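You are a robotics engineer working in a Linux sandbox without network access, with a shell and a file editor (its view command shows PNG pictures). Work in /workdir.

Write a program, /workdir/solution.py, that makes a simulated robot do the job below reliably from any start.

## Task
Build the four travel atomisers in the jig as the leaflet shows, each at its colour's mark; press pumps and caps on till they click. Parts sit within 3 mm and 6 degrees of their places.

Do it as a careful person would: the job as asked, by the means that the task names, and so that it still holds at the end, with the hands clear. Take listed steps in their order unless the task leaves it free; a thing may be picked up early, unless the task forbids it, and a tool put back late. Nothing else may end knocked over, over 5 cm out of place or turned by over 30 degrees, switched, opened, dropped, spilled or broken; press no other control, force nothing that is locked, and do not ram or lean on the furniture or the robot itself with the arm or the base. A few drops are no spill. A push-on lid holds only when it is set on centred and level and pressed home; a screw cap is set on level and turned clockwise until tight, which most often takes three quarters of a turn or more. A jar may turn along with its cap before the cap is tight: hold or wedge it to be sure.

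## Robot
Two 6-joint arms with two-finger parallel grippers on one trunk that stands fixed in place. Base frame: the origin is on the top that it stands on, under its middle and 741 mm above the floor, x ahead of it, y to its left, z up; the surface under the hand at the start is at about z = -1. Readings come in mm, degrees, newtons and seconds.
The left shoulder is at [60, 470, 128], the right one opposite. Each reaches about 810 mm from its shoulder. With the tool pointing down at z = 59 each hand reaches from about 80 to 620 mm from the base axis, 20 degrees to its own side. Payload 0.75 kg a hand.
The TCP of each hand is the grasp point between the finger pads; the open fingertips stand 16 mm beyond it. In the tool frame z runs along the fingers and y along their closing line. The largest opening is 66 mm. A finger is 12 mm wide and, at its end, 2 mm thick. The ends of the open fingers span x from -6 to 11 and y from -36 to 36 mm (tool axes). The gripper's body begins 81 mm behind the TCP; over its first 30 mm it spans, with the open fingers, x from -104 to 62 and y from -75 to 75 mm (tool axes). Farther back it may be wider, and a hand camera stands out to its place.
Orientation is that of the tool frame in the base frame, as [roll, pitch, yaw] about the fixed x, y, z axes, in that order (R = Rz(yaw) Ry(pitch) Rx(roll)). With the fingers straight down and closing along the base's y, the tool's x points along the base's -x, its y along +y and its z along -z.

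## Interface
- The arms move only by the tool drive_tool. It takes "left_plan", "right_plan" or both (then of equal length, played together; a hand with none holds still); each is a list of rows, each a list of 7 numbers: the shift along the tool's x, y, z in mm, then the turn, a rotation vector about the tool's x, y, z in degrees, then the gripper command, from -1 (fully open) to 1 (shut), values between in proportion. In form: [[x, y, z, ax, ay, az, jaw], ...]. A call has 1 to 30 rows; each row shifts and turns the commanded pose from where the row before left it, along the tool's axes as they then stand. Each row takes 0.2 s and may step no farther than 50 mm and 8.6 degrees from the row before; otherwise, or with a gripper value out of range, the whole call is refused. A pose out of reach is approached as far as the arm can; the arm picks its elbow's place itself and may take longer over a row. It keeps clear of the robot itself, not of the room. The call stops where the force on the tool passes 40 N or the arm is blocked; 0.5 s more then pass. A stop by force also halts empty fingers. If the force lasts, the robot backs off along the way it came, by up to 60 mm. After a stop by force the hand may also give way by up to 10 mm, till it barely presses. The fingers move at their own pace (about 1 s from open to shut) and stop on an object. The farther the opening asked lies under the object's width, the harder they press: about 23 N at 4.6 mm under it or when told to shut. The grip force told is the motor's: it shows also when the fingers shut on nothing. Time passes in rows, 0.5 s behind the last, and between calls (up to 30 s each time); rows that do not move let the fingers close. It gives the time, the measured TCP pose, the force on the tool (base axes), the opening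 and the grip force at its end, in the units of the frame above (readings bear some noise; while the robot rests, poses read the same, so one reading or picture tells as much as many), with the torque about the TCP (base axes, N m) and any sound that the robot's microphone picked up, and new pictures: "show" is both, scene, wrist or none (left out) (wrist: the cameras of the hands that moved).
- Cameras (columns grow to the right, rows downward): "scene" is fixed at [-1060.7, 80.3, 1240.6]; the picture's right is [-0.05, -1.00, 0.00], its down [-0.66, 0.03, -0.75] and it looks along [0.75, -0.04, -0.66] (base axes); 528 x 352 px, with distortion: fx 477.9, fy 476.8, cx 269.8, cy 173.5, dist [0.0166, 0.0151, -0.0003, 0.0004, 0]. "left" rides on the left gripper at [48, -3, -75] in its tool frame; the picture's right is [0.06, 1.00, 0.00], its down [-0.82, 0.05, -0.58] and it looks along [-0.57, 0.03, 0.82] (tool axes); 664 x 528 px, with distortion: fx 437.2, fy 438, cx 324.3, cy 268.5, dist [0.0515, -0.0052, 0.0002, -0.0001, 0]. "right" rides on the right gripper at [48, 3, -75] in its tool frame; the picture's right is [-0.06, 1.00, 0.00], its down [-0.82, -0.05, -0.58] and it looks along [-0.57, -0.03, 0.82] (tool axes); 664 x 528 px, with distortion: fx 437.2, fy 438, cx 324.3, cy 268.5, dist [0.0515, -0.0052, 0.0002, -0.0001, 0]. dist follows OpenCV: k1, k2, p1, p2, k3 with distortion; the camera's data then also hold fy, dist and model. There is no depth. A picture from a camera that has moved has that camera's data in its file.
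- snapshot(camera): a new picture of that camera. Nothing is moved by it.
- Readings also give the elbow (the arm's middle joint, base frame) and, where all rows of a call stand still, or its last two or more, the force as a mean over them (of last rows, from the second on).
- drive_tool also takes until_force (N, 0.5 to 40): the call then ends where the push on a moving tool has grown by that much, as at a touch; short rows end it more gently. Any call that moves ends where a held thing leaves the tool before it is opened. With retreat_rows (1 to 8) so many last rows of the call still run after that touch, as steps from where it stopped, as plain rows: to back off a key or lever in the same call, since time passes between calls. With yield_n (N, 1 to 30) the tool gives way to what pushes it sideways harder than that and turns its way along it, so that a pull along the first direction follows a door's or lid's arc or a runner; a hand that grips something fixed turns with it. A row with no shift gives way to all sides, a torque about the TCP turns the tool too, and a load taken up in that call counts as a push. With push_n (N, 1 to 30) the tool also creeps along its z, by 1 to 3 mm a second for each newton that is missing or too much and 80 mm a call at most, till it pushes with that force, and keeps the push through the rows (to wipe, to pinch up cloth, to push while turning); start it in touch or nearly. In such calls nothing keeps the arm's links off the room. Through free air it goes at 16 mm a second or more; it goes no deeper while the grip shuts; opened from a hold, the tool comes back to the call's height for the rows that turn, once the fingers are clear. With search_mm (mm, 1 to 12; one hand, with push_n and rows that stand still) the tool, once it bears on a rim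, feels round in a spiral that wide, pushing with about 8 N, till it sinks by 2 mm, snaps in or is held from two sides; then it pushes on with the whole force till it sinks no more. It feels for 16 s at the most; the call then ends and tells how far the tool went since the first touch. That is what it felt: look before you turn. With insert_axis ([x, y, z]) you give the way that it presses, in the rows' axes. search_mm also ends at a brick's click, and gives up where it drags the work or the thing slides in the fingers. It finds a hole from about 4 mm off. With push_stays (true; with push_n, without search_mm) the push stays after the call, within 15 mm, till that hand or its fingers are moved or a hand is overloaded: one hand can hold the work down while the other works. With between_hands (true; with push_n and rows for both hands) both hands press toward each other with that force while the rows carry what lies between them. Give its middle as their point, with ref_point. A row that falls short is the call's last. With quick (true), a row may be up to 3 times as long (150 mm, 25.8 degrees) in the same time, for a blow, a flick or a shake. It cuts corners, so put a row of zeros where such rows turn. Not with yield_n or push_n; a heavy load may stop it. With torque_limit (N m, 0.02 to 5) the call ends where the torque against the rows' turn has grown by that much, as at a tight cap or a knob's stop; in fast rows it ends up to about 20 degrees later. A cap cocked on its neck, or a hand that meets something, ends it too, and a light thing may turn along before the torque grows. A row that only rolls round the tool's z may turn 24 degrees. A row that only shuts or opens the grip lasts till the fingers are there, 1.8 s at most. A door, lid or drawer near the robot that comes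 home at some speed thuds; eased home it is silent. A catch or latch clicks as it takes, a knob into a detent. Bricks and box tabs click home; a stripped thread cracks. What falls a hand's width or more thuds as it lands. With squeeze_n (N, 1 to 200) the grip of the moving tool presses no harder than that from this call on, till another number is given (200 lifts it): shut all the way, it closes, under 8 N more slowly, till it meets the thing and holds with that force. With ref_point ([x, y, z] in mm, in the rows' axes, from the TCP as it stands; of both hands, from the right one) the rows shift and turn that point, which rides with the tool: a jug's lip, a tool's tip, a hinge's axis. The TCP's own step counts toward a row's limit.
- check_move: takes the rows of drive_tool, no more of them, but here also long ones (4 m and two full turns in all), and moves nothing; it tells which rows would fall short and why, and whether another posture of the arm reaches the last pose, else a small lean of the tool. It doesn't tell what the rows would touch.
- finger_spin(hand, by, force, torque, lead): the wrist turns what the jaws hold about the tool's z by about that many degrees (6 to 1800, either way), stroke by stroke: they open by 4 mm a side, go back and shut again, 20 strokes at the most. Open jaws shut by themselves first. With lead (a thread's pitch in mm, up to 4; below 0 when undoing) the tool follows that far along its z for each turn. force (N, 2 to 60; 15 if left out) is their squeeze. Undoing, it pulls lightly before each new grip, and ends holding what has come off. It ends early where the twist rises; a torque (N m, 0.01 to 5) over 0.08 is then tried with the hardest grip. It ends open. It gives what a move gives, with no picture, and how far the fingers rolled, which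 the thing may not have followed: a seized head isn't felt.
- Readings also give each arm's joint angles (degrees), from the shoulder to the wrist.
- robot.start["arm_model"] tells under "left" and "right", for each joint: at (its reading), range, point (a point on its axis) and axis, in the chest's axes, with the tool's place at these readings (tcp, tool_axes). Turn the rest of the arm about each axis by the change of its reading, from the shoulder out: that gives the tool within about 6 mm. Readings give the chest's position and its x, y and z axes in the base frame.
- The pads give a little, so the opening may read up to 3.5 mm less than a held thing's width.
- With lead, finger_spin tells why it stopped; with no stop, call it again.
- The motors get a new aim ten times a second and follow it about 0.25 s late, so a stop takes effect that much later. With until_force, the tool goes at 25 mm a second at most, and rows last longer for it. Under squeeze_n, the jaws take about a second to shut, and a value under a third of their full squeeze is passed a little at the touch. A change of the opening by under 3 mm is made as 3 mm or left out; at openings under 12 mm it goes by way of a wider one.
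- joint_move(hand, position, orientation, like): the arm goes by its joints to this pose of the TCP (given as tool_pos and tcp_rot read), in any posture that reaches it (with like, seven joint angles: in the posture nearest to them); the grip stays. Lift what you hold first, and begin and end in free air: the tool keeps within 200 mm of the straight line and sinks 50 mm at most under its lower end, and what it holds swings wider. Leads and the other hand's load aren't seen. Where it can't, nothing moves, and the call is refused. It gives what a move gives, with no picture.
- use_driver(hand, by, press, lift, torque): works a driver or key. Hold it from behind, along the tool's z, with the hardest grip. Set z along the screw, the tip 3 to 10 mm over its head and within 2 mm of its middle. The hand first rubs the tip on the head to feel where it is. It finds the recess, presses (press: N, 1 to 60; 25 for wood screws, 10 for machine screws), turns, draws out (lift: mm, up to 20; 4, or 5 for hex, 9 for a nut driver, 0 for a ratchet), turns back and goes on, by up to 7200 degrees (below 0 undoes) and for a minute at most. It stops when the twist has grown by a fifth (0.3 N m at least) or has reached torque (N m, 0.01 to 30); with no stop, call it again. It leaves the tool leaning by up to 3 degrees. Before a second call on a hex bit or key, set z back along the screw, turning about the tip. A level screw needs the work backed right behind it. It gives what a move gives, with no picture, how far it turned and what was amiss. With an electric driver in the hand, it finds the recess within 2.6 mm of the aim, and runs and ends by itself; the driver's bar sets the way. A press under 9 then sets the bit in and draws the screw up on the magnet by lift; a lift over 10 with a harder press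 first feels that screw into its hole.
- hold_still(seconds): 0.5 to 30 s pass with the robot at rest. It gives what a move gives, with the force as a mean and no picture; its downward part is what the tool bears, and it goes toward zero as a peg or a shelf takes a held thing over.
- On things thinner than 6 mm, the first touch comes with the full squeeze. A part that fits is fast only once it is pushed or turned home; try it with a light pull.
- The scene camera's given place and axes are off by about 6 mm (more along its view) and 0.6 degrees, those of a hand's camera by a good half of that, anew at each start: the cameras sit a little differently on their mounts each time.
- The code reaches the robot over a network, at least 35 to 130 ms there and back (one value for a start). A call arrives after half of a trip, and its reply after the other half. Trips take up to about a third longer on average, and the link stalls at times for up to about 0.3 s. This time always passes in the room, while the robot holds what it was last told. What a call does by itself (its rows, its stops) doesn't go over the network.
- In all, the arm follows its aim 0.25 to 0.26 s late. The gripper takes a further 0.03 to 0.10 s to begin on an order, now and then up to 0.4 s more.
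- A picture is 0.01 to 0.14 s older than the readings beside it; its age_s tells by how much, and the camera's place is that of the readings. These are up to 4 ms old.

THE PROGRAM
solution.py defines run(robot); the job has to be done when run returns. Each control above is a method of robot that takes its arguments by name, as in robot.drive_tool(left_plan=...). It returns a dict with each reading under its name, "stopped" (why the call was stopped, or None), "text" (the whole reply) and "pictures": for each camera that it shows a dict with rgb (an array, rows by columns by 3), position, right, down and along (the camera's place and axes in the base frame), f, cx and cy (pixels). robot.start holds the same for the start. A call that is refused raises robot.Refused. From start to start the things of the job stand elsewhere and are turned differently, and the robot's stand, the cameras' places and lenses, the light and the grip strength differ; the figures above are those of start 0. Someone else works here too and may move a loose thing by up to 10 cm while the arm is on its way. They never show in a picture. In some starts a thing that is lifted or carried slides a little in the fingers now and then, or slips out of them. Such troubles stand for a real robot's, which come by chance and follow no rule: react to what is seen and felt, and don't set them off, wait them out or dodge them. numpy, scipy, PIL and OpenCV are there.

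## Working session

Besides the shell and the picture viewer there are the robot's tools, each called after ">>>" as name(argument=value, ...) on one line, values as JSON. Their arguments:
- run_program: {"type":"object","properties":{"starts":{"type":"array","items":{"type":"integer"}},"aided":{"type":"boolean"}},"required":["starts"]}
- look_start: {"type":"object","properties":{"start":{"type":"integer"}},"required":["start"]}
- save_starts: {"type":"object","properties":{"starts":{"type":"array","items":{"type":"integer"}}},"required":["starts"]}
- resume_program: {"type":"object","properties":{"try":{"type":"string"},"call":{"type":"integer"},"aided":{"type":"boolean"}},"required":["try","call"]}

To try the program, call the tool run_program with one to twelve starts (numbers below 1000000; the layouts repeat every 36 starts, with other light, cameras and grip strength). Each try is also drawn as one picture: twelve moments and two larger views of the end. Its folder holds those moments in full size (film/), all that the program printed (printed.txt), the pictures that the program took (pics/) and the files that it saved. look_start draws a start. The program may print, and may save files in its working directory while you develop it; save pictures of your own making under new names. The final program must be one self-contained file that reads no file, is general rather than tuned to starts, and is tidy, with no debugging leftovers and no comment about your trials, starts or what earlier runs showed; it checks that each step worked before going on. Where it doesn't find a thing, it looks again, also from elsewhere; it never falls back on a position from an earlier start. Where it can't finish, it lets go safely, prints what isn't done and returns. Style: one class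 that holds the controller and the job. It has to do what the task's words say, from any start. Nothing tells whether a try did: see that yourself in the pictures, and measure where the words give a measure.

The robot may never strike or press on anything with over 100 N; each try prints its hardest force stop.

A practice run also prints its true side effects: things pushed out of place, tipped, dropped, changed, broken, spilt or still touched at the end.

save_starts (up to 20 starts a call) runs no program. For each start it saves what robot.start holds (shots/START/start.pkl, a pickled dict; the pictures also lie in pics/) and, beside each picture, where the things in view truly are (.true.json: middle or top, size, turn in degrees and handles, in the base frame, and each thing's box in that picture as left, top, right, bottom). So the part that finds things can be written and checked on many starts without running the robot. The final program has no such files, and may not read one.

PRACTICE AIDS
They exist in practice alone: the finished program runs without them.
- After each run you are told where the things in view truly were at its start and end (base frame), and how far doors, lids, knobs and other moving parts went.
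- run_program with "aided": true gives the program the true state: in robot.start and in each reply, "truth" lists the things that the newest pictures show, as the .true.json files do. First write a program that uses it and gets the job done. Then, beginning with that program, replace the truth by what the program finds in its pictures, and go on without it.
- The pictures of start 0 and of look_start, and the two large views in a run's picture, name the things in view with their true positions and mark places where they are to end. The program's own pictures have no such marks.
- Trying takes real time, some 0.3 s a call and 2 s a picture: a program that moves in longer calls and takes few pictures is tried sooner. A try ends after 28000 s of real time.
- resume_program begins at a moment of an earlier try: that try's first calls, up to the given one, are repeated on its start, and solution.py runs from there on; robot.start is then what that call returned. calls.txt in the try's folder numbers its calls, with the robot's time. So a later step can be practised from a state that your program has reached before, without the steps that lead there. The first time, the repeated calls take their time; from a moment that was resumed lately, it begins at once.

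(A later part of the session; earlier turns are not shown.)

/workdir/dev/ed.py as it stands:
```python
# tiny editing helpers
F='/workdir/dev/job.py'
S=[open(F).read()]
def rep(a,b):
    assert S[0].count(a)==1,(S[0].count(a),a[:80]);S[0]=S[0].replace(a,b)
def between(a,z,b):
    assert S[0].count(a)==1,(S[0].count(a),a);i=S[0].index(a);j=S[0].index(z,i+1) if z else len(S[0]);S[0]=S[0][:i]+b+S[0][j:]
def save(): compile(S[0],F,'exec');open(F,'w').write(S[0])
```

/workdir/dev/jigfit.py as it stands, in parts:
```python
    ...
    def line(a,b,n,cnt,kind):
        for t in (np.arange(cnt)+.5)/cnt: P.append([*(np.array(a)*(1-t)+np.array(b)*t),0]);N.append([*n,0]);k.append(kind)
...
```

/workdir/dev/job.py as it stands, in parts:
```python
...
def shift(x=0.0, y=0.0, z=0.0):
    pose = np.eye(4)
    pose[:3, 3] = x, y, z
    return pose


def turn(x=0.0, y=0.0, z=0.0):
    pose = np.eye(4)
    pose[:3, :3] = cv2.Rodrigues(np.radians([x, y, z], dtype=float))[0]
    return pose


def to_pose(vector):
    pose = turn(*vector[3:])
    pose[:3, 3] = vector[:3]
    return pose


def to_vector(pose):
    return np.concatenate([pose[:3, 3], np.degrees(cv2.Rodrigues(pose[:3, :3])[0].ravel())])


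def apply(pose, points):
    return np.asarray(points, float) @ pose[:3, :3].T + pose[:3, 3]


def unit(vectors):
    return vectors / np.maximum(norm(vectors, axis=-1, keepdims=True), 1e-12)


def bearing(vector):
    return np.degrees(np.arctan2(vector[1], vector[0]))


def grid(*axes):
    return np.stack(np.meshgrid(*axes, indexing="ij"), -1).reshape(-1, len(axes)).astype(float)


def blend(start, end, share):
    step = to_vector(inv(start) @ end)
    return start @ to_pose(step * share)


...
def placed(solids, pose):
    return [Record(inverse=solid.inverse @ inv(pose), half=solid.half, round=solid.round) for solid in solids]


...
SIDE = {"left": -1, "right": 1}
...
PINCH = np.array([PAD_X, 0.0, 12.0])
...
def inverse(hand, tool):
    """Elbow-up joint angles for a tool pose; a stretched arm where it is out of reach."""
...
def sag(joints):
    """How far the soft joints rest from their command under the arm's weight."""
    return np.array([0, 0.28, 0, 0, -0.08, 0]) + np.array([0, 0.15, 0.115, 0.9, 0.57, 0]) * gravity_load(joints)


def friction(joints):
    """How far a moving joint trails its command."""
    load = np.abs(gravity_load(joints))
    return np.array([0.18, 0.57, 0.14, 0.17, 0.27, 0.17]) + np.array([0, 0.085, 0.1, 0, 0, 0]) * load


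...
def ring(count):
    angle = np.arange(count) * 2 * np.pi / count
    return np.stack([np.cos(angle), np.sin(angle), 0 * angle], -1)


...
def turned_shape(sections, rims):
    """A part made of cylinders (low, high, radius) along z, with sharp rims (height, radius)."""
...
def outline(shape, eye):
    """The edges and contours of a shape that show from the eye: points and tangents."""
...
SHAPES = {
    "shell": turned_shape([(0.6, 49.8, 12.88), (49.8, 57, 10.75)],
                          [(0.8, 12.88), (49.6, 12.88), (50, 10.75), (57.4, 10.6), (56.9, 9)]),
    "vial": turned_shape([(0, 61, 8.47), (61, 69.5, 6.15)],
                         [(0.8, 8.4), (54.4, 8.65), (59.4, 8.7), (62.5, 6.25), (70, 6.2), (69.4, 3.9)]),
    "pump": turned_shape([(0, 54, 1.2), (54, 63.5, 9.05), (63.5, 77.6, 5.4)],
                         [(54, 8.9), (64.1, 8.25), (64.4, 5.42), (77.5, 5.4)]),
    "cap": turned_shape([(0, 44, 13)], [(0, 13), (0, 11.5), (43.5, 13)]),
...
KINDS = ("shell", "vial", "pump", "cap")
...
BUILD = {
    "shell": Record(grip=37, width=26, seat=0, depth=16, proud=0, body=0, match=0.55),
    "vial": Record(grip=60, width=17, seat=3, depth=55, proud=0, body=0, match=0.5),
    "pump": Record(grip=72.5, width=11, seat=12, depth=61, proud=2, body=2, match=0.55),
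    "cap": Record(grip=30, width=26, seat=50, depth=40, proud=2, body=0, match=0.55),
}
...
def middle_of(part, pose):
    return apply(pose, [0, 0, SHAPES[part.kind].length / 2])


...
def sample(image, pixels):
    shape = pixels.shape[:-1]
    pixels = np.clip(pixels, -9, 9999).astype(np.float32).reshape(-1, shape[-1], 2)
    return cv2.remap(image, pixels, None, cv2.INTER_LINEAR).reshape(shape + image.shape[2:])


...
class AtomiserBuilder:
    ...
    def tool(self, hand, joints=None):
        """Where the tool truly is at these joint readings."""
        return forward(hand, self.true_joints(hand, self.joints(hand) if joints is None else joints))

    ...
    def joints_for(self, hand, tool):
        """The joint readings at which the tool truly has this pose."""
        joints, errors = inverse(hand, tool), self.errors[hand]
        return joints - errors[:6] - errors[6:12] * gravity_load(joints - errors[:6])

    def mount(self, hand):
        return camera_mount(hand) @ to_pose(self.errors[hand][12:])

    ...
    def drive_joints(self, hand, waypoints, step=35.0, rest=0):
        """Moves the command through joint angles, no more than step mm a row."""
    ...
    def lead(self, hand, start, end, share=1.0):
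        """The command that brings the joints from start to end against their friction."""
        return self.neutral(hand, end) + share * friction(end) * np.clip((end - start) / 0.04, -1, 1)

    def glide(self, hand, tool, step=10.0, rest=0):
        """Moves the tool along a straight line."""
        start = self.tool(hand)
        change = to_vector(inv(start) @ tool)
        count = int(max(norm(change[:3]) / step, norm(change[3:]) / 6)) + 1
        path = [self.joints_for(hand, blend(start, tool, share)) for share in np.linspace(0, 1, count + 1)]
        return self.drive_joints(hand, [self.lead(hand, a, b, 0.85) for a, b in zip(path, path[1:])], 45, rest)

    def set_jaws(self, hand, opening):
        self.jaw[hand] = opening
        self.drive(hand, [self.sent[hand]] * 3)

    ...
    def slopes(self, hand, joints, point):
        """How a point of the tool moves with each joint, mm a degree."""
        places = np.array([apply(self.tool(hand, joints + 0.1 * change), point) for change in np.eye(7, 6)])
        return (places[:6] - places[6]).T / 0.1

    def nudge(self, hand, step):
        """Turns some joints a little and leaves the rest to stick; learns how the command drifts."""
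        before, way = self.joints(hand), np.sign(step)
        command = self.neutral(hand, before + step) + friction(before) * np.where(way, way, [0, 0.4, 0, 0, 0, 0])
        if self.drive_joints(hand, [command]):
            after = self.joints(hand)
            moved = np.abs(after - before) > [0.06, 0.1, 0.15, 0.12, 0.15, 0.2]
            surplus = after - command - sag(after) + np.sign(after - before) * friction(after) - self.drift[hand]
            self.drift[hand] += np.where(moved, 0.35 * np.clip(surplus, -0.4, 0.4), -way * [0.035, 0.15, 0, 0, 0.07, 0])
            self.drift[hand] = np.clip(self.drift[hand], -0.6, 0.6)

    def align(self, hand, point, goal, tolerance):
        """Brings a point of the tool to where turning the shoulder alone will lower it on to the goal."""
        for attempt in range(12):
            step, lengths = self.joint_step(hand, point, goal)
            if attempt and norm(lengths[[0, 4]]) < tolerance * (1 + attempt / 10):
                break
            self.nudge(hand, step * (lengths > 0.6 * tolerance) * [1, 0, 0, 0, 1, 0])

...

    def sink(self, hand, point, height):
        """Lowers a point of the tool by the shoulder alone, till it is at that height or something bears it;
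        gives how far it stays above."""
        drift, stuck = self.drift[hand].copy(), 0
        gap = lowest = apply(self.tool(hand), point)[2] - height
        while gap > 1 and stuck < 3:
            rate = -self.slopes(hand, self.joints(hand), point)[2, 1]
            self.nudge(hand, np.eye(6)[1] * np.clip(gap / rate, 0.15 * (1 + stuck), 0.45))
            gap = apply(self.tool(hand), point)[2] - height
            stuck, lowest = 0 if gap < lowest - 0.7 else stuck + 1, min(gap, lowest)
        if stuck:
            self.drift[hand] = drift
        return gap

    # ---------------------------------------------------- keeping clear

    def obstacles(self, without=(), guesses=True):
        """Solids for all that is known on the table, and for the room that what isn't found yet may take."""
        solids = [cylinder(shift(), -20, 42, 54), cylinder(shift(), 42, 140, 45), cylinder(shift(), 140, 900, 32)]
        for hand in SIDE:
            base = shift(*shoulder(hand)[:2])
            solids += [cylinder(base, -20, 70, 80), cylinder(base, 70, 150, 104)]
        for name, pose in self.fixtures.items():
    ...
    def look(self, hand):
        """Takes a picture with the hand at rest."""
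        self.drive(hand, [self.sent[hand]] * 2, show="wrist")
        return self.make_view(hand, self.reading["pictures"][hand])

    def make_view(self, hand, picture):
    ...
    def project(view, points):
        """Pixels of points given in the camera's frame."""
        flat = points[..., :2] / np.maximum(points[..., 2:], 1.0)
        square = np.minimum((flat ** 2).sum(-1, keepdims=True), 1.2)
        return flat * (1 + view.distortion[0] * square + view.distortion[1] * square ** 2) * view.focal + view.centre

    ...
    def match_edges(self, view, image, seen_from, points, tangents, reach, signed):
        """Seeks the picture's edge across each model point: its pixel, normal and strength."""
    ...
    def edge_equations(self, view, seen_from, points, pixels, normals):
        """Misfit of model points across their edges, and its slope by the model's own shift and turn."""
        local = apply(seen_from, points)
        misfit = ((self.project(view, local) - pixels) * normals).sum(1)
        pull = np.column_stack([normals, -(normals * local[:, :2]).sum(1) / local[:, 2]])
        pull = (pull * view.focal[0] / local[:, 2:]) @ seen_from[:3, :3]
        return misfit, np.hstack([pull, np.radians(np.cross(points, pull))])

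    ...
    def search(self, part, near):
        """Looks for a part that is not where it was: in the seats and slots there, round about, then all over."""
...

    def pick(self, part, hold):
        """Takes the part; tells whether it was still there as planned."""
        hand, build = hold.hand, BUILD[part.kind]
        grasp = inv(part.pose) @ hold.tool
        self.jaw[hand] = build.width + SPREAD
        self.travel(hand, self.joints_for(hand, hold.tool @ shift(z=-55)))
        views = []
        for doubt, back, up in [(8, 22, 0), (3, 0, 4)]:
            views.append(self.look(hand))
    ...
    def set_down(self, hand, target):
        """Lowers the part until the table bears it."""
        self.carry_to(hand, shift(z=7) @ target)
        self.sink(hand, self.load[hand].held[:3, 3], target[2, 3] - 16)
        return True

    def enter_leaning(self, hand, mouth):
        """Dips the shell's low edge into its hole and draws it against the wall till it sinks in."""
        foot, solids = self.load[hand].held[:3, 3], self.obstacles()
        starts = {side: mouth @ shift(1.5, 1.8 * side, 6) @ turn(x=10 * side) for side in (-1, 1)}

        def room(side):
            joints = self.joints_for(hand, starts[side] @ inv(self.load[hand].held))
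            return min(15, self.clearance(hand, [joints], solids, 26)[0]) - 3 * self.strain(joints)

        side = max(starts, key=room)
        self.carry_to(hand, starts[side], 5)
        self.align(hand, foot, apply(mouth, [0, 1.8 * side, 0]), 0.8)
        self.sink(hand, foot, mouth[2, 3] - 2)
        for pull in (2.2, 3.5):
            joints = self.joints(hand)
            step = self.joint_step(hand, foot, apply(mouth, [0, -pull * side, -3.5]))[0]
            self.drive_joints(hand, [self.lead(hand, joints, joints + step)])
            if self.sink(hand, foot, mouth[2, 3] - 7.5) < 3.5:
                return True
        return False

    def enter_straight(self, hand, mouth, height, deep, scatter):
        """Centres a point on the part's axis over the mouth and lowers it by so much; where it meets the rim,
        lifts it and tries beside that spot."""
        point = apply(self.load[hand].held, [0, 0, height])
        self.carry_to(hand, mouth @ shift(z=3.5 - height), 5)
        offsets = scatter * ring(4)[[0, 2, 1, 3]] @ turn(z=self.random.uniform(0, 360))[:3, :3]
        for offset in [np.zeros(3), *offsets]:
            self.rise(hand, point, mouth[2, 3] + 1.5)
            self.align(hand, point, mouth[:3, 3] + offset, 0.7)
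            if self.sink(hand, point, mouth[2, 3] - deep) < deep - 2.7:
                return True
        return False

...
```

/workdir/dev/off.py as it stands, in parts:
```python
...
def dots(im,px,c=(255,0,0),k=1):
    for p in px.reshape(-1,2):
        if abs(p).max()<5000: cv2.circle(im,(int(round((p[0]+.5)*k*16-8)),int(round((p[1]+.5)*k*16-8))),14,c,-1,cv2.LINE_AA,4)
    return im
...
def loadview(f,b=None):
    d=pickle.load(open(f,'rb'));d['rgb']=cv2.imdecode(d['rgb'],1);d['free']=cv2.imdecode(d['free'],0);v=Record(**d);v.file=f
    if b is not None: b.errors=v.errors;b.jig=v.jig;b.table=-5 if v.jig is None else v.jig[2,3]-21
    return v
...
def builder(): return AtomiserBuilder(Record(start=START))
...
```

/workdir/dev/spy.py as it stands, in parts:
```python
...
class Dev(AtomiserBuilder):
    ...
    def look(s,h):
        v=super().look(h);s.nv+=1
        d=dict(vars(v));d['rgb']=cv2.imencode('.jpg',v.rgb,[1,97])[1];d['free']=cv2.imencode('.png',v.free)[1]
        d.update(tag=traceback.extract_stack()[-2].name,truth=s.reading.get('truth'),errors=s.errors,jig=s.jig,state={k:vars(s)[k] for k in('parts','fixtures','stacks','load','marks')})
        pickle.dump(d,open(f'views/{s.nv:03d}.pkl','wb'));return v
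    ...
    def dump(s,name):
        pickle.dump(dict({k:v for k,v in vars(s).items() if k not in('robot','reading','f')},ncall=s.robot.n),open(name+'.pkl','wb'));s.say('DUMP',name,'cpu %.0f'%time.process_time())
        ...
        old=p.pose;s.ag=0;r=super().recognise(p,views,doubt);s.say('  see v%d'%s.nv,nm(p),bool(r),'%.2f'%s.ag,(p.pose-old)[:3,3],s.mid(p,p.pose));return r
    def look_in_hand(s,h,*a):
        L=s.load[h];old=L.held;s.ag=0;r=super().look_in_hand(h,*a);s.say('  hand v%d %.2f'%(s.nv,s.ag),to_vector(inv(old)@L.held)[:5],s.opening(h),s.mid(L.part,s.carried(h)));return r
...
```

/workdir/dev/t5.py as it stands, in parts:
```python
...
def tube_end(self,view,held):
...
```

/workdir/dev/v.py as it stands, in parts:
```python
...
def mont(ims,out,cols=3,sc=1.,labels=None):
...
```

```bash
cd /workdir/dev; cat > t6.py <<'E'
from off import *
b=builder();ims=[];lab=[]
for r,n in [('029_start13',82),('029_start13',83),('029_start13',85),('029_start5',64),('029_start5',65),('029_start5',66)]:
    v=loadview(f'/workdir/runs/{r}/views/{n:03d}.pkl',b);held=pickle.load(open(f'/workdir/runs/{r}/views/{n+1:03d}.pkl','rb'))['state']['load'][v.hand].held
    im=cv2.resize(v.rgb,None,fx=2,fy=2,interpolation=cv2.INTER_CUBIC)
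    for H,c in((held,(255,0,0)),(v.state['load'][v.hand].held,(0,255,0))):
        P=inv(b.mount(v.hand))@H;pts,_=outline(SHAPES['vial'],inv(P)[:3,3]);dots(im,b.project(v,apply(P,pts)),c,k=2)
    ims.append(im[0:600,480:820]);lab.append(n)
mont(ims,'/tmp/a.png',3,1,lab)
f=open('/workdir/runs/029_start6/trace.pkl','rb')
while 1:
    try: n,h,st,q0,c0,q1,c1,dr,k=pickle.load(f)
    except EOFError: break
    if 982<n<1018: print(n,st[-3:],'q %.2f->%.2f c %.2f e %.2f sag %.2f fr %.2f drift %.2f'%(q0[1],q1[1],c1[1],q1[1]-c1[1],sag(q1)[1],friction(q1)[1],dr[1]))
E
python t6.py
```

```text
983 ['carry_to', 'glide', 'drive_joints'] q 27.34->29.41 c 29.88 e -0.47 sag 1.37 fr 1.18 drift 0.01
984 ['sink', 'nudge', 'drive_joints'] q 29.41->29.65 c 29.67 e -0.02 sag 1.37 fr 1.19 drift 0.01
985 ['sink', 'nudge', 'drive_joints'] q 29.65->29.81 c 29.98 e -0.17 sag 1.37 fr 1.19 drift -0.06
986 ['sink', 'nudge', 'drive_joints'] q 29.81->29.85 c 30.24 e -0.39 sag 1.37 fr 1.19 drift -0.17
987 ['sink', 'nudge', 'drive_joints'] q 29.85->30.33 c 30.44 e -0.11 sag 1.37 fr 1.19 drift -0.32
988 ['sink', 'nudge', 'drive_joints'] q 30.33->30.58 c 30.90 e -0.31 sag 1.37 fr 1.19 drift -0.31
989 ['sink', 'nudge', 'drive_joints'] q 30.58->31.26 c 31.22 e 0.04 sag 1.38 fr 1.19 drift -0.37
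990 ['sink', 'nudge', 'drive_joints'] q 31.26->31.42 c 31.82 e -0.40 sag 1.38 fr 1.19 drift -0.29
991 ['sink', 'nudge', 'drive_joints'] q 31.42->31.43 c 32.08 e -0.64 sag 1.38 fr 1.19 drift -0.40
992 ['sink', 'nudge', 'drive_joints'] q 31.43->31.42 c 32.24 e -0.82 sag 1.38 fr 1.19 drift -0.55
993 ['place', 'let_go', 'drive_joints'] q 31.42->31.44 c 30.03 e 1.41 sag 1.38 fr 1.19 drift 0.01
994 ['place', 'let_go', 'set_jaws'] q 31.44->31.46 c 30.03 e 1.42 sag 1.38 fr 1.19 drift 0.01
995 ['let_go', 'glide', 'drive_joints'] q 31.46->28.83 c 26.84 e 1.99 sag 1.38 fr 1.19 drift 0.01
996 ['place', 'look', 'look'] q 28.83->28.82 c 26.84 e 1.98 sag 1.38 fr 1.19 drift 0.01
997 ['pick', 'travel', 'drive_joints'] q 28.82->26.84 c 24.44 e 2.41 sag 1.37 fr 1.19 drift 0.01
998 ['pick', 'travel', 'drive_joints'] q 26.84->17.61 c 15.62 e 1.98 sag 1.22 fr 1.10 drift 0.01
999 ['pick', 'travel', 'drive_joints'] q 17.61->20.32 c 20.96 e -0.64 sag 1.23 fr 1.11 drift 0.01
1000 ['pick', 'look', 'look'] q 20.32->20.37 c 20.96 e -0.59 sag 1.23 fr 1.11 drift 0.01
1001 ['pick', 'glide', 'drive_joints'] q 20.37->23.50 c 23.88 e -0.38 sag 1.26 fr 1.12 drift 0.01
1002 ['pick', 'look', 'look'] q 23.50->23.54 c 23.88 e -0.34 sag 1.26 fr 1.12 drift 0.01
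1003 ['pick', 'glide', 'drive_joints'] q 23.54->24.91 c 25.43 e -0.53 sag 1.27 fr 1.13 drift 0.01
1004 ['align', 'nudge', 'drive_joints'] q 24.91->24.90 c 24.09 e 0.82 sag 1.27 fr 1.13 drift 0.01
1005 ['sink', 'nudge', 'drive_joints'] q 24.90->24.90 c 25.21 e -0.30 sag 1.27 fr 1.13 drift 0.01
1006 ['sink', 'nudge', 'drive_joints'] q 24.90->24.94 c 25.36 e -0.42 sag 1.27 fr 1.13 drift -0.14
1007 ['sink', 'nudge', 'drive_joints'] q 24.94->25.01 c 25.54 e -0.53 sag 1.27 fr 1.13 drift -0.29
1008 ['move', 'pick', 'set_jaws'] q 25.01->25.11 c 25.54 e -0.43 sag 1.27 fr 1.13 drift 0.01
1009 ['pick', 'glide', 'drive_joints'] q 25.11->22.05 c 20.15 e 1.90 sag 1.25 fr 1.12 drift 0.01
1010 ['look_in_hand', 'look', 'look'] q 22.05->22.08 c 20.15 e 1.93 sag 1.25 fr 1.12 drift 0.01
1011 ['place', 'travel', 'drive_joints'] q 22.08->18.16 c 16.15 e 2.01 sag 1.23 fr 1.11 drift 0.01
1012 ['place', 'travel', 'drive_joints'] q 18.16->31.93 c 32.11 e -0.18 sag 1.33 fr 1.17 drift 0.01
1013 ['look_in_hand', 'look', 'look'] q 31.93->31.98 c 32.11 e -0.13 sag 1.33 fr 1.17 drift 0.01
1014 ['carry_to', 'glide', 'drive_joints'] q 31.98->33.43 c 33.91 e -0.48 sag 1.34 fr 1.17 drift 0.01
1015 ['sink', 'nudge', 'drive_joints'] q 33.43->33.47 c 33.70 e -0.23 sag 1.34 fr 1.17 drift 0.01
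1016 ['sink', 'nudge', 'drive_joints'] q 33.47->33.47 c 33.89 e -0.42 sag 1.34 fr 1.17 drift -0.14
1017 ['sink', 'nudge', 'drive_joints'] q 33.47->33.54 c 34.04 e -0.50 sag 1.34 fr 1.17 drift -0.29
```

View /tmp/a.png

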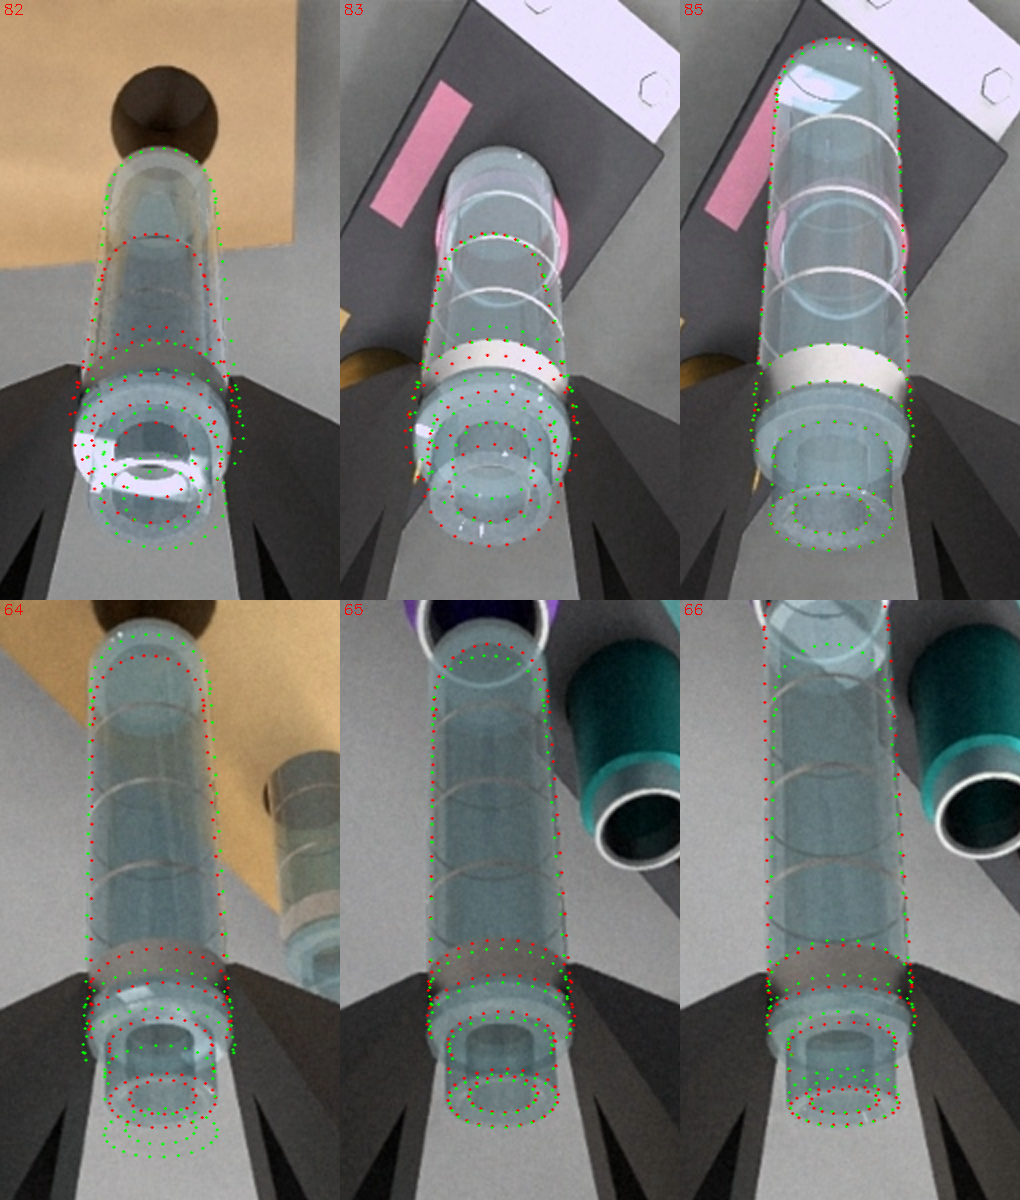

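```bash
cd /workdir/dev; cat > t7.py <<'E'
from off import *
A=[]
for p in sorted(glob.glob('/workdir/runs/029_start*/trace.pkl')):
    f=open(p,'rb');T=[]
    while 1:
        try: T.append(pickle.load(f))
        except EOFError: break
    out=[]
    for hand in SIDE:
        est={k:np.zeros(6) for k in(.15,.3,.6)};G={1:[],-1:[]};N=[];first=0
        for n,h,st,q0,c0,q1,c1,dr,k in T:
            if h!=hand: continue
            way=np.sign(q1-q0);res=q1-c1-sag(q1)+way*friction(q1)
            if st[-2] in('glide','travel'):
                mv=abs(q1-q0)>.8;first=0
                for g in est: est[g]+=g*mv*np.clip(res-est[g],-.6,.6)
                if mv[1]: G[way[1]].append(res[1])
            elif st[-3]=='sink':
                first+=1
                if q1[1]-q0[1]>.15: N.append(res[1]);A.append([res[1],dr[1],*[e[1] for e in est.values()],q1[1]-q0[1],first])
        out.append('%s dn %.2f±%.2f up %.2f±%.2f nudge %.2f±%.2f'%(hand[0],np.median(G[1]),np.std(G[1]),np.median(G[-1]),np.std(G[-1]),np.median(N),np.std(N)))
    print(p.split('/')[3][4:].ljust(8),' | '.join(out))
A=np.array(A);print(len(A),A[:,0].mean(),A[:,0].std(),[(round((A[:,0]-A[:,i]).mean(),2),round((A[:,0]-A[:,i]).std(),3)) for i in range(1,5)])
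E
python t7.py
```

```text
start0   l dn 0.12±0.20 up -0.11±0.17 nudge 0.04±0.17 | r dn -0.15±0.76 up -0.04±0.74 nudge -0.18±0.28
start1   l dn 0.09±0.28 up 0.03±0.27 nudge 0.16±0.17 | r dn -0.16±0.27 up -0.16±0.27 nudge -0.25±0.18
start10  l dn 0.22±0.24 up 0.20±0.24 nudge 0.26±0.18 | r dn -0.16±0.19 up -0.16±0.20 nudge -0.21±0.16
start11  l dn 0.14±0.17 up -0.01±0.21 nudge 0.17±0.18 | r dn -0.01±0.16 up -0.03±0.16 nudge -0.04±0.17
start13  l dn 0.16±0.23 up 0.03±0.24 nudge 0.19±0.20 | r dn 0.02±0.22 up 0.13±0.22 nudge 0.00±0.17
start2   l dn 0.08±0.28 up 0.05±0.30 nudge 0.08±0.20 | r dn -0.28±0.29 up -0.17±0.31 nudge -0.29±0.18
start4   l dn -0.13±0.14 up -0.21±0.17 nudge -0.17±0.17 | r dn -0.27±0.22 up -0.17±0.21 nudge -0.21±0.20
start5   l dn -0.03±0.23 up -0.05±0.22 nudge -0.02±0.14 | r dn -0.25±0.28 up -0.28±0.28 nudge -0.27±0.21
start6   l dn 0.23±0.28 up 0.04±0.23 nudge 0.15±0.21 | r dn -0.41±0.36 up -0.21±0.34 nudge -0.22±0.23
start7   l dn -0.22±0.29 up -0.37±0.30 nudge -0.30±0.19 | r dn 0.01±0.29 up -0.06±0.25 nudge -0.05±0.19
start8   l dn 0.16±0.25 up 0.02±0.24 nudge 0.15±0.20 | r dn -0.08±0.18 up -0.03±0.22 nudge -0.11±0.16
start9   l dn -0.11±0.31 up 0.12±0.35 nudge -0.22±0.22 | r dn 0.19±0.25 up 0.33±0.22 nudge 0.22±0.26
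1951 -0.04709584056016491 0.2755074458023898 [(np.float64(-0.0), np.float64(0.154)), (np.float64(-0.01), np.float64(0.184)), (np.float64(-0.02), np.float64(0.185)), (np.float64(-0.02), np.float64(0.198))]
```

```bash
cd /workdir/dev; cp job.py job_029.py; cat > e1.py <<'E'
from ed import *
rep('''    "pump": turned_shape([(0, 54, 1.2), (54, 63.5, 9.05), (63.5, 77.6, 5.4)],
                         [(54, 8.9), (64.1, 8.25), (64.4, 5.42), (77.5, 5.4)]),''',
'''    "pump": turned_shape([(0, 54.5, 1.2), (54.5, 63.5, 9.05), (63.5, 77.6, 5.3)],
                         [(54.55, 9.1), (64.25, 8.1), (64.3, 5.37), (77.9, 4.66)]),''')
between('    def glide(self','    def set_jaws','''    def glide(self, hand, tool, step=10.0):
        """Moves the tool along a straight line."""
        start = self.tool(hand)
        change = to_vector(inv(start) @ tool)
        count = int(max(norm(change[:3]) / step, norm(change[3:]) / 6)) + 1
        path = [self.joints_for(hand, blend(start, tool, share)) for share in np.linspace(0, 1, count + 1)]
        if self.drive_joints(hand, [self.lead(hand, a, b, 0.85) for a, b in zip(path, path[1:])], 45):
            way = np.sign(path[-1] - path[-2])
            self.learn_drift(hand, way * (way * (path[-1] - path[0]) > 0.8) * np.eye(6)[1])

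    def learn_drift(self, hand, way):
        """Notes how far the joints that have just moved this way rest from where they were expected."""
        joints = self.joints(hand)
        surplus = joints - inverse(hand, self.sent[hand]) - sag(joints) + way * friction(joints) - self.drift[hand]
        self.drift[hand] = np.clip(self.drift[hand] + 0.35 * np.abs(way) * np.clip(surplus, -0.4, 0.4), -0.8, 0.8)

''')
between('''            after = self.joints(hand)
            moved =''','    def align','''            change = self.joints(hand) - before
            moved = np.abs(change) > [0.06, 0.1, 0.15, 0.12, 0.15, 0.2]
            self.drift[hand] -= ~moved * way * [0.035, 0.15, 0, 0, 0.07, 0]
            self.learn_drift(hand, moved * np.sign(change))

''')
between('    def sink(self','    # ---------------------------------------------------- keeping clear','''    def sink(self, hand, point, height, depth=0.0):
        """Lowers a point of the tool by the shoulder alone to that height, and so much deeper unless something
        bears it; gives how far it falls short."""
        drift, stuck = self.drift[hand].copy(), 0
        gap = lowest = apply(self.tool(hand), point)[2] - height + depth
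        while gap > 1 and stuck < (5 if gap > depth + 3 else 3):
            rate = -self.slopes(hand, self.joints(hand), point)[2, 1]
            self.nudge(hand, np.eye(6)[1] * np.clip(gap / rate, 0.15 * (1 + stuck), 0.45))
            gap = apply(self.tool(hand), point)[2] - height + depth
            stuck, lowest = 0 if gap < lowest - 0.7 else stuck + 1, min(gap, lowest)
        if stuck:
            self.drift[hand] = drift
        return gap

''')
rep("self.sink(hand, self.load[hand].held[:3, 3], target[2, 3] - 16)","self.sink(hand, self.load[hand].held[:3, 3], target[2, 3], 16)")
rep("self.sink(hand, foot, mouth[2, 3] - 2)","self.sink(hand, foot, mouth[2, 3] + 2, 4)")
rep("self.sink(hand, foot, mouth[2, 3] - 7.5) < 3.5","self.sink(hand, foot, mouth[2, 3] + 2, 9.5) < 3.5")
rep("self.sink(hand, point, mouth[2, 3] - deep)","self.sink(hand, point, mouth[2, 3], deep)")
rep('''        return self.make_view(hand, self.reading["pictures"][hand])''','''        pictures = self.reading.get("pictures") or self.robot.snapshot(camera=hand)["pictures"]
        return self.make_view(hand, pictures[hand])''')
save()
E
python e1.py; grep -n "glide(.*rest\|if.*self.glide\|not self.glide" job.py
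cat > t8.py <<'E'
from off import *
import re
b=builder();D=[]
for run in sorted(glob.glob('/workdir/runs/029_start*'))+sorted(glob.glob('/workdir/runs/026_start*')):
    if not os.path.isdir(run): continue
    r=run.split('/')[-1];k=0;prev=''
    for l in open(run+'/log.txt'):
        if 'PLAN' in l: k=0
        m=re.search(r'hand v(\d+) ([\d.]+)',l)
        if m:
            k+=1;n=int(m[1])
            try: v2=pickle.load(open(f'{run}/views/{n+1:03d}.pkl','rb'))
            except Exception: continue
            v=pickle.load(open(f'{run}/views/{n:03d}.pkl','rb'));L=v2['state']['load'][v['hand']];L0=v['state']['load'][v['hand']]
            D.append(Record(r=r,n=n,k=k,kind=L0.part.kind,held=L and L.held,prior=L0.held,ag=float(m[2]),inside='sink' in prev and k>1,line=l))
        prev=l
pickle.dump(D,open('heldall.pkl','wb'))
for kind in KINDS:
    a=np.array([d.ag for d in D if d.kind==kind and not d.inside]);print(kind,len(a),np.percentile(a,[0,5,25,50,75]))
# profile of vial along axis
hs=np.arange(2,56,.1);S=[]
for d in D:
    if d.kind=='vial' and d.k<=2 and d.ag>.85 and d.held is not None:
        v=loadview(f'/workdir/runs/{d.r}/views/{d.n:03d}.pkl',b);P=inv(b.mount(v.hand))@d.held;a=np.radians(bearing(inv(P)[:3,3])+np.linspace(-50,50,21))
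        pts=np.stack(np.broadcast_arrays(8.5*np.cos(a),8.5*np.sin(a),hs[:,None]),-1);px=b.project(v,apply(P,pts))
        if px[...,1].min()>3 and -d.held[0,2]>.25:
            p=sample(v.rgb.astype(np.float32),px).mean(1);p=p[:,0]-p[:,2];S.append(p-cv2.medianBlur(p[:,None],5)[:,0]*0-np.convolve(p,np.ones(41)/41,'same'))
m=np.mean(S,0);print(len(S));print([(round(hs[i],1),round(m[i],1)) for i in range(25,len(m)-25) if m[i]==m[i-15:i+15].max() and m[i]>.7])
E
python t8.py
```

```text
shell 161 [ 0.58  0.63  0.71  0.75  0.78]
vial 151 [ 0.53  0.67  0.77  0.81  0.84]
pump 194 [ 0.58  0.63  0.7   0.76  0.81]
cap 300 [ 0.5   0.76  0.9   0.95  0.98]
4
[(np.float64(17.3), np.float64(4.2)), (np.float64(30.3), np.float64(4.4)), (np.float64(43.5), np.float64(6.5))]
```

```bash
cd /workdir/dev; cat > e2.py <<'E'
from ed import *
rep('''                         [(0.8, 8.4), (54.4, 8.65), (59.4, 8.7), (62.5, 6.25), (70, 6.2), (69.4, 3.9)]),''',
'''                         [(0.8, 8.4), (0.8, 8.4), (17.3, 8.55), (30.35, 8.55), (43.4, 8.55), (54.4, 8.65),
                          (59.4, 8.7), (62.5, 6.25), (70, 6.2), (69.4, 3.9)]),''')
between('    def look_in_hand(','    def pick(','''    def tube_end(self, view, held):
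        """The pixel at which the dip tube of a held pump ends; None where that doesn't show."""
        seen_from = inv(self.mount(view.hand)) @ held
        root, foot = self.project(view, apply(seen_from, [[0, 0, 34], [0, 0, 0]]))
        collar, along = self.project(view, apply(seen_from, 9 * ring(24) + [0, 0, 54])), unit(foot - root)
        steps = np.arange(160) + max(0, ((collar - root) @ along).max() + 5)
        line = root + steps[:, None, None] * along + np.outer([-1.5, -0.5, 0.5, 1.5], [along[1], -along[0]])
        line = line[np.cumprod(sample(view.free, line).min(1) == 255) > 0]
        if len(line) < 20:
            return None
        strip = cv2.blur(sample(view.rgb.astype(np.float32), line), (2, 3))
        change = np.sqrt(((strip[4:] - strip[:-4]) ** 2).mean((1, 2)))
        first = np.argmax(change > 6.5)
        return line[first + change[first:first + 7].argmax() + 2].mean(0) if 0 < first < len(change) - 5 else None

    def follow_tube(self, view, held, agreement):
        """Corrects the swing of a held pump by the end of its dip tube."""
        end, collar = self.tube_end(view, held), shift(*apply(held, [0, 0, 60]))
        if end is None:
            return held
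        guesses = np.array([collar @ turn(y=swing) @ inv(collar) @ held for swing in np.arange(-20, 20, 0.2)])
        ends = self.project(view, apply(inv(self.mount(view.hand)), (guesses @ [0, 0, -0.5, 1])[:, :3]))
        guess = guesses[norm(ends - end, axis=1).argmin()]
        sight = guess[:3, 3] - self.mount(view.hand)[:3, 3]
        pivot = shift(*guess[:3, 3]) @ turn(y=bearing(sight[[2, 0]]))
        fit = self.fit(SHAPES["pump"], guess, [view], pivot, [0, 1, 3, 1, 3, 1], held=True)
        return fit[0] if fit[1] > agreement - 0.05 else held

    def fit_in_hand(self, view, load, screens):
        """The likeliest pose of a part in the fingers, where it may have swung or slid, and its agreement."""
        shape, pivot = SHAPES[load.part.kind], shift(*PINCH)

        def merit(fit):
            change = to_vector(inv(pivot) @ fit[0] @ inv(load.held) @ pivot)
            return fit[1] - min(0.1, 0.005 * norm(change[3:]) + 0.007 * norm(change[:3]))

        best = near = self.fit(shape, load.held, [view], pivot, [1.5, 2.5, 1.5, 1.5, 2, 1.5], screens, True)
        for swing, slide in sorted(grid(np.arange(-35, 36, 7), [0, -5, 5, -10]), key=norm):
            if merit(best) > BUILD[load.part.kind].clear and norm([swing, slide]) > 6:
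                break
            guess = pivot @ turn(y=swing) @ inv(pivot) @ near[0] @ shift(z=slide)
            best = max(best, self.fit(shape, guess, [view], pivot, [3.5, 1, 3.5, 1, 4, 1], screens, True), key=merit)
        return max(best, self.fit(shape, best[0], [view], pivot, [1, 1, 2, 1, 2, 1], screens, True), key=lambda fit: fit[1])

    def look_in_hand(self, hand, hosts=()):
        """Measures how the part sits in the fingers; the hosts are the parts that it has entered."""
        load, view = self.load[hand], self.look(hand)
        screens = [solid for host in hosts for solid in placed(SHAPES[host.kind].solids, inv(self.tool(hand)) @ host.pose)]
        held, agreement = self.fit_in_hand(view, load, screens)
        if agreement > 0.45:
            load.held = self.follow_tube(view, held, agreement) if load.part.kind == "pump" and not hosts else held

''')
rep("body=0, match=0.55),\n    \"vial\"","body=0, match=0.55, clear=0.7),\n    \"vial\"")
rep("body=0, match=0.5),","body=0, match=0.5, clear=0.74),")
rep("body=2, match=0.55),","body=2, match=0.55, clear=0.76),")
rep("proud=2, body=0, match=0.55),","proud=2, body=0, match=0.55, clear=0.85),")
save()
E
python e2.py; cat > t9.py <<'E'
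from off import *
b=builder();D=[d for d in pickle.load(open('heldall.pkl','rb')) if not d.inside and d.kind in sys.argv[1:] and (d.r[:3]=='029' or d.k==1)];t0=time.time();O=[]
for d in D:
    v=loadview(f'/workdir/runs/{d.r}/views/{d.n:03d}.pkl',b);L=Record(part=Record(kind=d.kind),held=d.prior if d.k==1 else last)
    H,ag=b.fit_in_hand(v,L,[]);H0=H
    if d.kind=='pump': H=b.follow_tube(v,H,ag)
    last=H;T=b.tool(v.hand,v.joints);m=middle_of(L.part,T@H)
    c=sorted([t for t in v.truth if d.kind in t['name'] and 'holder' not in t['name']],key=lambda t:norm(t['centre']-m))[0]
    tl=lambda H:np.degrees(np.arccos((T@H)[2,2]))
    O.append((d,H,ag,tl(H)-c['tilt'],tl(d.held if d.held is not None else H)-c['tilt'],to_vector(inv(H0)@H)[0],to_vector(inv(L.held)@H)))
print(time.time()-t0,len(O))
for kind in sys.argv[1:]:
    o=[x for x in O if x[0].kind==kind];print(kind,'ag',np.percentile([x[2] for x in o],[0,5,25,50,75]),'err new',np.percentile([abs(x[3]) for x in o],[50,90,100]),'old',np.percentile([abs(x[4]) for x in o],[50,90,100]),'tube',np.percentile([x[5] for x in o],[0,10,50,90,100]),'k1 swing',np.median([x[6][4] for x in o if x[0].k==1]))
    for x in o:
        if abs(x[3])>2 or x[2]<.6: print('  ',x[0].r,x[0].n,x[0].k,'%.2f %.1f'%x[2:4],x[6])
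pickle.dump(O,open('/tmp/o_%s.pkl'%sys.argv[1],'wb'))
E
export OMP_NUM_THREADS=1; python t9.py vial shell > /tmp/1.txt & python t9.py pump cap > /tmp/2.txt; wait; cat /tmp/1.txt /tmp/2.txt
```

```text
80.36247110366821 253
vial ag [ 0.62  0.69  0.75  0.78  0.81] err new [ 0.38  0.89  1.32] old [  0.45   1.14  14.51] tube [-0. -0.  0.  0.  0.] k1 swing -0.2584404324027004
shell ag [ 0.67  0.71  0.75  0.78  0.81] err new [ 0.47  0.77  1.2 ] old [ 0.49  0.8   1.31] tube [-0. -0.  0.  0.  0.] k1 swing 0.2529190076986814
101.98009753227234 382
pump ag [ 0.59  0.73  0.8   0.86  0.88] err new [ 0.4   0.86  1.23] old [ 0.78  2.31  9.2 ] tube [-1.41 -0.48 -0.03  0.09  2.15] k1 swing 0.24803748427145017
   029_start6 108 2 0.59 -0.9 [ 0.2   0.17 -0.26 -0.04 -0.03  0.  ]
cap ag [ 0.66  0.78  0.92  0.96  0.98] err new [ 0.65  2.37  5.44] old [ 1.04  2.79  5.44] tube [-0. -0.  0.  0.  0.] k1 swing -0.2024725206606573
   029_start1 143 2 0.83 -5.4 [ 0.1   0.01  1.06 -0.09  4.78 -0.01]
   029_start1 152 1 0.98 2.1 [-0.56 -0.1   1.45 -0.19 -2.04  0.  ]
   029_start1 170 2 0.90 2.9 [-0.39 -0.11 -3.21  0.15 -3.89  0.03]
   029_start10 124 2 0.95 2.2 [-0.36 -0.13  1.   -0.04 -1.78  0.  ]
   029_start10 130 2 0.87 -2.2 [-0.01  0.07 -0.   -0.04  0.06  0.  ]
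   029_start11 118 2 0.87 -2.8 [-0.38 -0.19 -4.74  0.02 -2.69 -0.  ]
   029_start11 122 1 0.98 2.1 [ 0.06  0.56  1.27  0.52 -2.13  0.01]
   029_start11 129 2 0.98 2.1 [ 2.13  0.05 -0.15  0.23 -3.48 -0.  ]
   029_start11 139 1 0.84 -3.7 [ 1.03 -0.19  0.75 -0.32  3.07  0.  ]
   029_start11 140 2 0.86 -3.9 [-0.02 -0.05  0.02 -0.71  0.08  0.  ]
   029_start11 144 1 0.89 2.4 [-0.03  0.15 -1.04 -0.08 -1.9   0.  ]
   029_start13 126 1 0.96 2.2 [-0.25 -0.12  1.3  -0.5  -2.22 -0.  ]
   029_start13 137 1 0.98 -2.2 [-0.47  0.13  1.07  0.19 -2.09 -0.01]
   029_start13 138 2 0.98 2.4 [-0.    0.01  0.03  0.01 -0.21  0.  ]
   029_start2 112 1 1.00 2.4 [-1.37  0.06  0.74  0.01  2.05 -0.  ]
   029_start2 117 1 0.96 2.0 [-0.2  -0.25  1.71  0.3  -2.46 -0.02]
   029_start2 156 2 0.95 2.6 [ 0.09  0.07 -1.37  0.45  3.02 -0.  ]
   029_start5 130 1 0.86 -3.0 [ 0.43 -0.1   0.55  0.19  2.8  -0.  ]
   029_start5 131 2 0.89 -3.8 [ 0.23  0.02  0.3  -0.3   0.45  0.  ]
   029_start6 125 1 0.79 -3.0 [-2.21 -0.11  0.52 -0.07  3.29  0.02]
   029_start6 160 1 0.77 3.0 [ 2.29 -0.23  0.    0.41 -2.82 -0.  ]
   029_start6 161 2 0.78 3.7 [ 0.08  0.12 -0.14  0.04 -0.8  -0.01]
   029_start7 122 1 0.98 2.6 [-0.18 -0.24  1.6  -0.14 -2.31 -0.03]
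   029_start7 150 1 0.98 2.3 [-2.12  0.09  1.34  0.15  2.13  0.01]
   029_start8 118 2 0.98 -2.6 [-0.02  0.01  0.25 -0.03 -0.99 -0.  ]
   029_start8 133 1 0.96 2.0 [-0.39  0.12  1.89 -0.44 -2.33  0.  ]
   029_start8 145 2 0.95 2.7 [ 0.07  0.04 -1.14  0.44  3.07  0.01]
   029_start9 144 1 0.87 -3.2 [-1.9   0.15 -1.41  0.13  3.37 -0.  ]
   029_start9 145 2 0.86 -3.2 [ 0.08 -0.03  0.05  0.12  0.04  0.  ]
   029_start9 165 1 0.93 3.6 [ 0.49  0.2  -1.4  -0.08  3.15  0.  ]
   029_start9 166 2 0.95 -2.9 [-0.14 -0.12  0.13 -0.11  0.02  0.  ]
   029_start9 176 1 0.98 2.2 [-1.63 -0.29  0.93 -0.72  1.67 -0.01]
   029_start9 182 2 0.91 -2.8 [-0.16 -0.09  0.1  -0.04  0.06  0.  ]
   029_start9 188 2 0.88 -4.5 [ 0.03 -0.05  0.45 -0.32  3.1  -0.03]
   029_start9 197 1 0.95 3.1 [-0.05 -0.02 -0.07 -0.19  2.69 -0.  ]
   029_start9 198 2 0.92 -2.8 [-0.06  0.03 -0.2   0.06  0.22  0.  ]
   026_start12 124 1 0.87 -2.2 [ 0.3  -0.01  0.49 -0.2   2.09 -0.  ]
   026_start12 169 1 0.98 2.4 [-0.59 -0.26  1.27  0.67 -1.95 -0.03]
   026_start13 129 1 0.98 2.2 [-0.58 -0.26  1.53 -0.01 -2.12 -0.02]
   026_start3 128 1 0.83 -3.3 [ 0.64 -0.07  0.94  0.03  2.88  0.  ]
   026_start3 159 1 0.97 -2.1 [-0.46 -0.14  0.57 -0.05 -1.95 -0.01]
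   026_start3 170 1 0.80 -2.9 [ 1.25  0.09  0.98  0.38  2.91 -0.  ]
   026_start4 128 1 0.98 -2.1 [-0.39 -0.04  0.26 -0.25 -1.97  0.  ]
```

```bash
cd /workdir/dev; cat > t10.py <<'E'
from off import *
b=builder();O=pickle.load(open('/tmp/o_pump.pkl','rb'));ims=[];lab=[]
for r,n in [('029_start1',143),('029_start1',152),('029_start11',139),('029_start6',160),('029_start9',165),('029_start2',112)]:
    x=[x for x in O if x[0].r==r and x[0].n==n][0];v=loadview(f'/workdir/runs/{r}/views/{n:03d}.pkl',b);P=inv(b.mount(v.hand))@x[1]
    c=b.project(v,apply(P,[0,0,25])).astype(int);im=cv2.resize(v.rgb,None,fx=2,fy=2,interpolation=cv2.INTER_CUBIC)
    pts,_=outline(SHAPES['cap'],inv(P)[:3,3]);dots(im,b.project(v,apply(P,pts)),k=2)
    ims.append(im[max(0,2*c[1]-270):2*c[1]+270,2*c[0]-200:2*c[0]+200]);lab.append('%d %.1f'%(n,x[3]))
mont(ims,'/tmp/a.png',3,1,lab)
E
python t10.py
```

```text
(no output)
```

View /tmp/a.png

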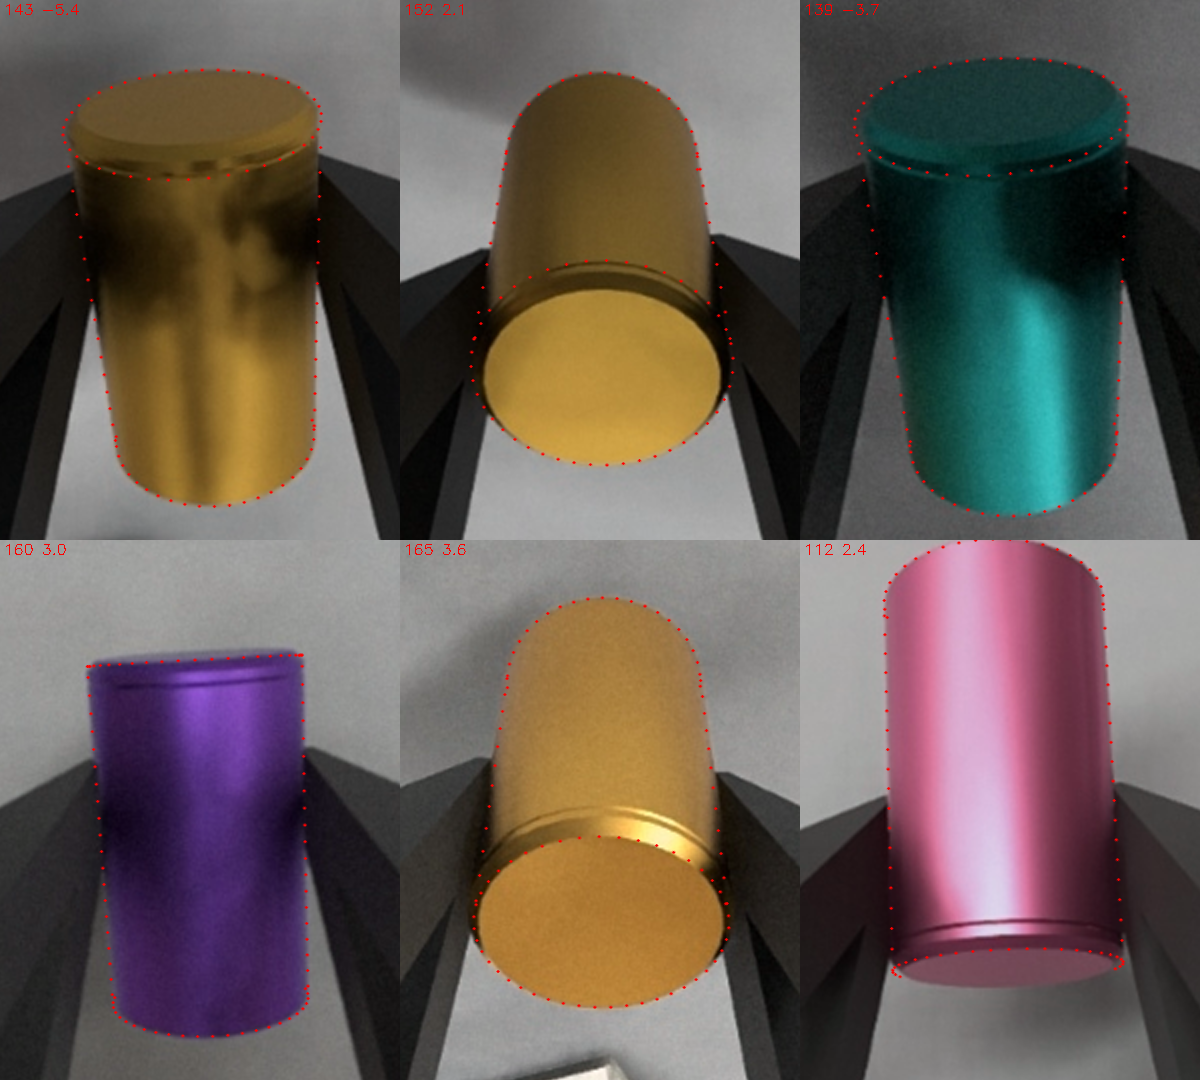

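```bash
cd /workdir/dev; cat > t11.py <<'E'
from off import *
b=builder();R=[x for x in pickle.load(open('/tmp/o_pump.pkl','rb')) if x[0].k==1 and x[0].kind=='cap']
rims=np.array([(0,13),(0.001,11.5),(41.4,13),(44,11.7)]);rad=np.array([13.])
def mk(): return turned_shape([(0,42.7,rad[0]),(42.7,44,rims[3,1])],[tuple(x) for x in rims])
for it in range(3):
    A=np.zeros((9,9));g=np.zeros(9);sw=[];ags=[]
    for x in R:
        d=x[0];v=loadview(f'/workdir/runs/{d.r}/views/{d.n:03d}.pkl',b);sh=mk();prior=d.prior
        e=to_vector(inv(prior@shift(z=22))@x[1]@shift(z=22));e[4]=0;g0=prior@shift(z=22)@to_pose(e)@shift(z=-22)
        P,ag=b.fit(sh,g0,[v],shift(*PINCH),[2,1,2,1.5,0,1.5],(),True);ags.append(ag)
        if it==2: sw.append(to_vector(inv(P)@b.fit(sh,P,[v],shift(*PINCH),[2,1,2,1.5,4,1.5],(),True)[0])[4])
        sf=inv(b.mount(v.hand))@P;pts,tan=outline(sh,inv(sf)[:3,3])
        px,nr,st=b.match_edges(v,cv2.GaussianBlur(v.rgb.astype(np.float32),(0,0),.8),sf,pts,tan,3,False);m,J=b.edge_equations(v,sf,pts,px,nr)
        w=np.clip((st-4)/16,0,1)/(1+(m/1.)**2);K=np.zeros((len(pts),9));rr=norm(pts[:,:2],axis=1);out=(J[:,:2]*unit(pts[:,:2])).sum(1);side=abs(tan[:,2])>.5
        for j,(h,q) in enumerate(rims): s=~side&(abs(pts[:,2]-h)<1e-5)&(abs(rr-q)<.01);K[s,2*j]=J[s,2];K[s,2*j+1]=out[s]
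        K[side,8]=out[side]
        Jp=J[:,:4];H=inv(Jp.T*w@Jp+np.eye(4)*.1);A+=K.T*w@K-K.T*w@Jp@H@(Jp.T*w@K);g+=K.T@(w*m)-K.T*w@Jp@H@(Jp.T@(w*m))
    A[0,0]+=1e9;A[8,8]+=1e9;x=-np.linalg.solve(A+np.eye(9),g);rims+=x[:8].reshape(4,2);rad+=x[8:];print(rims.ravel(),rad,np.percentile(ags,[0,5,25,50]))
print('swing',np.mean(sw),np.std(sw),np.abs(sw).max())
E
python t11.py
```

```text
[-0.   13.02 -0.13 11.56 41.4  13.01 44.06 11.83] [ 13.] [ 0.55  0.71  0.8   0.86]
[-0.   13.02 -0.24 11.72 41.34 13.04 44.07 11.87] [ 13.] [ 0.56  0.73  0.84  0.88]
[-0.   13.02 -0.35 11.89 41.3  13.1  44.08 11.88] [ 13.] [ 0.55  0.75  0.82  0.88]
swing -0.24931143745050238 0.5443976813475775 2.3237963927815564
```

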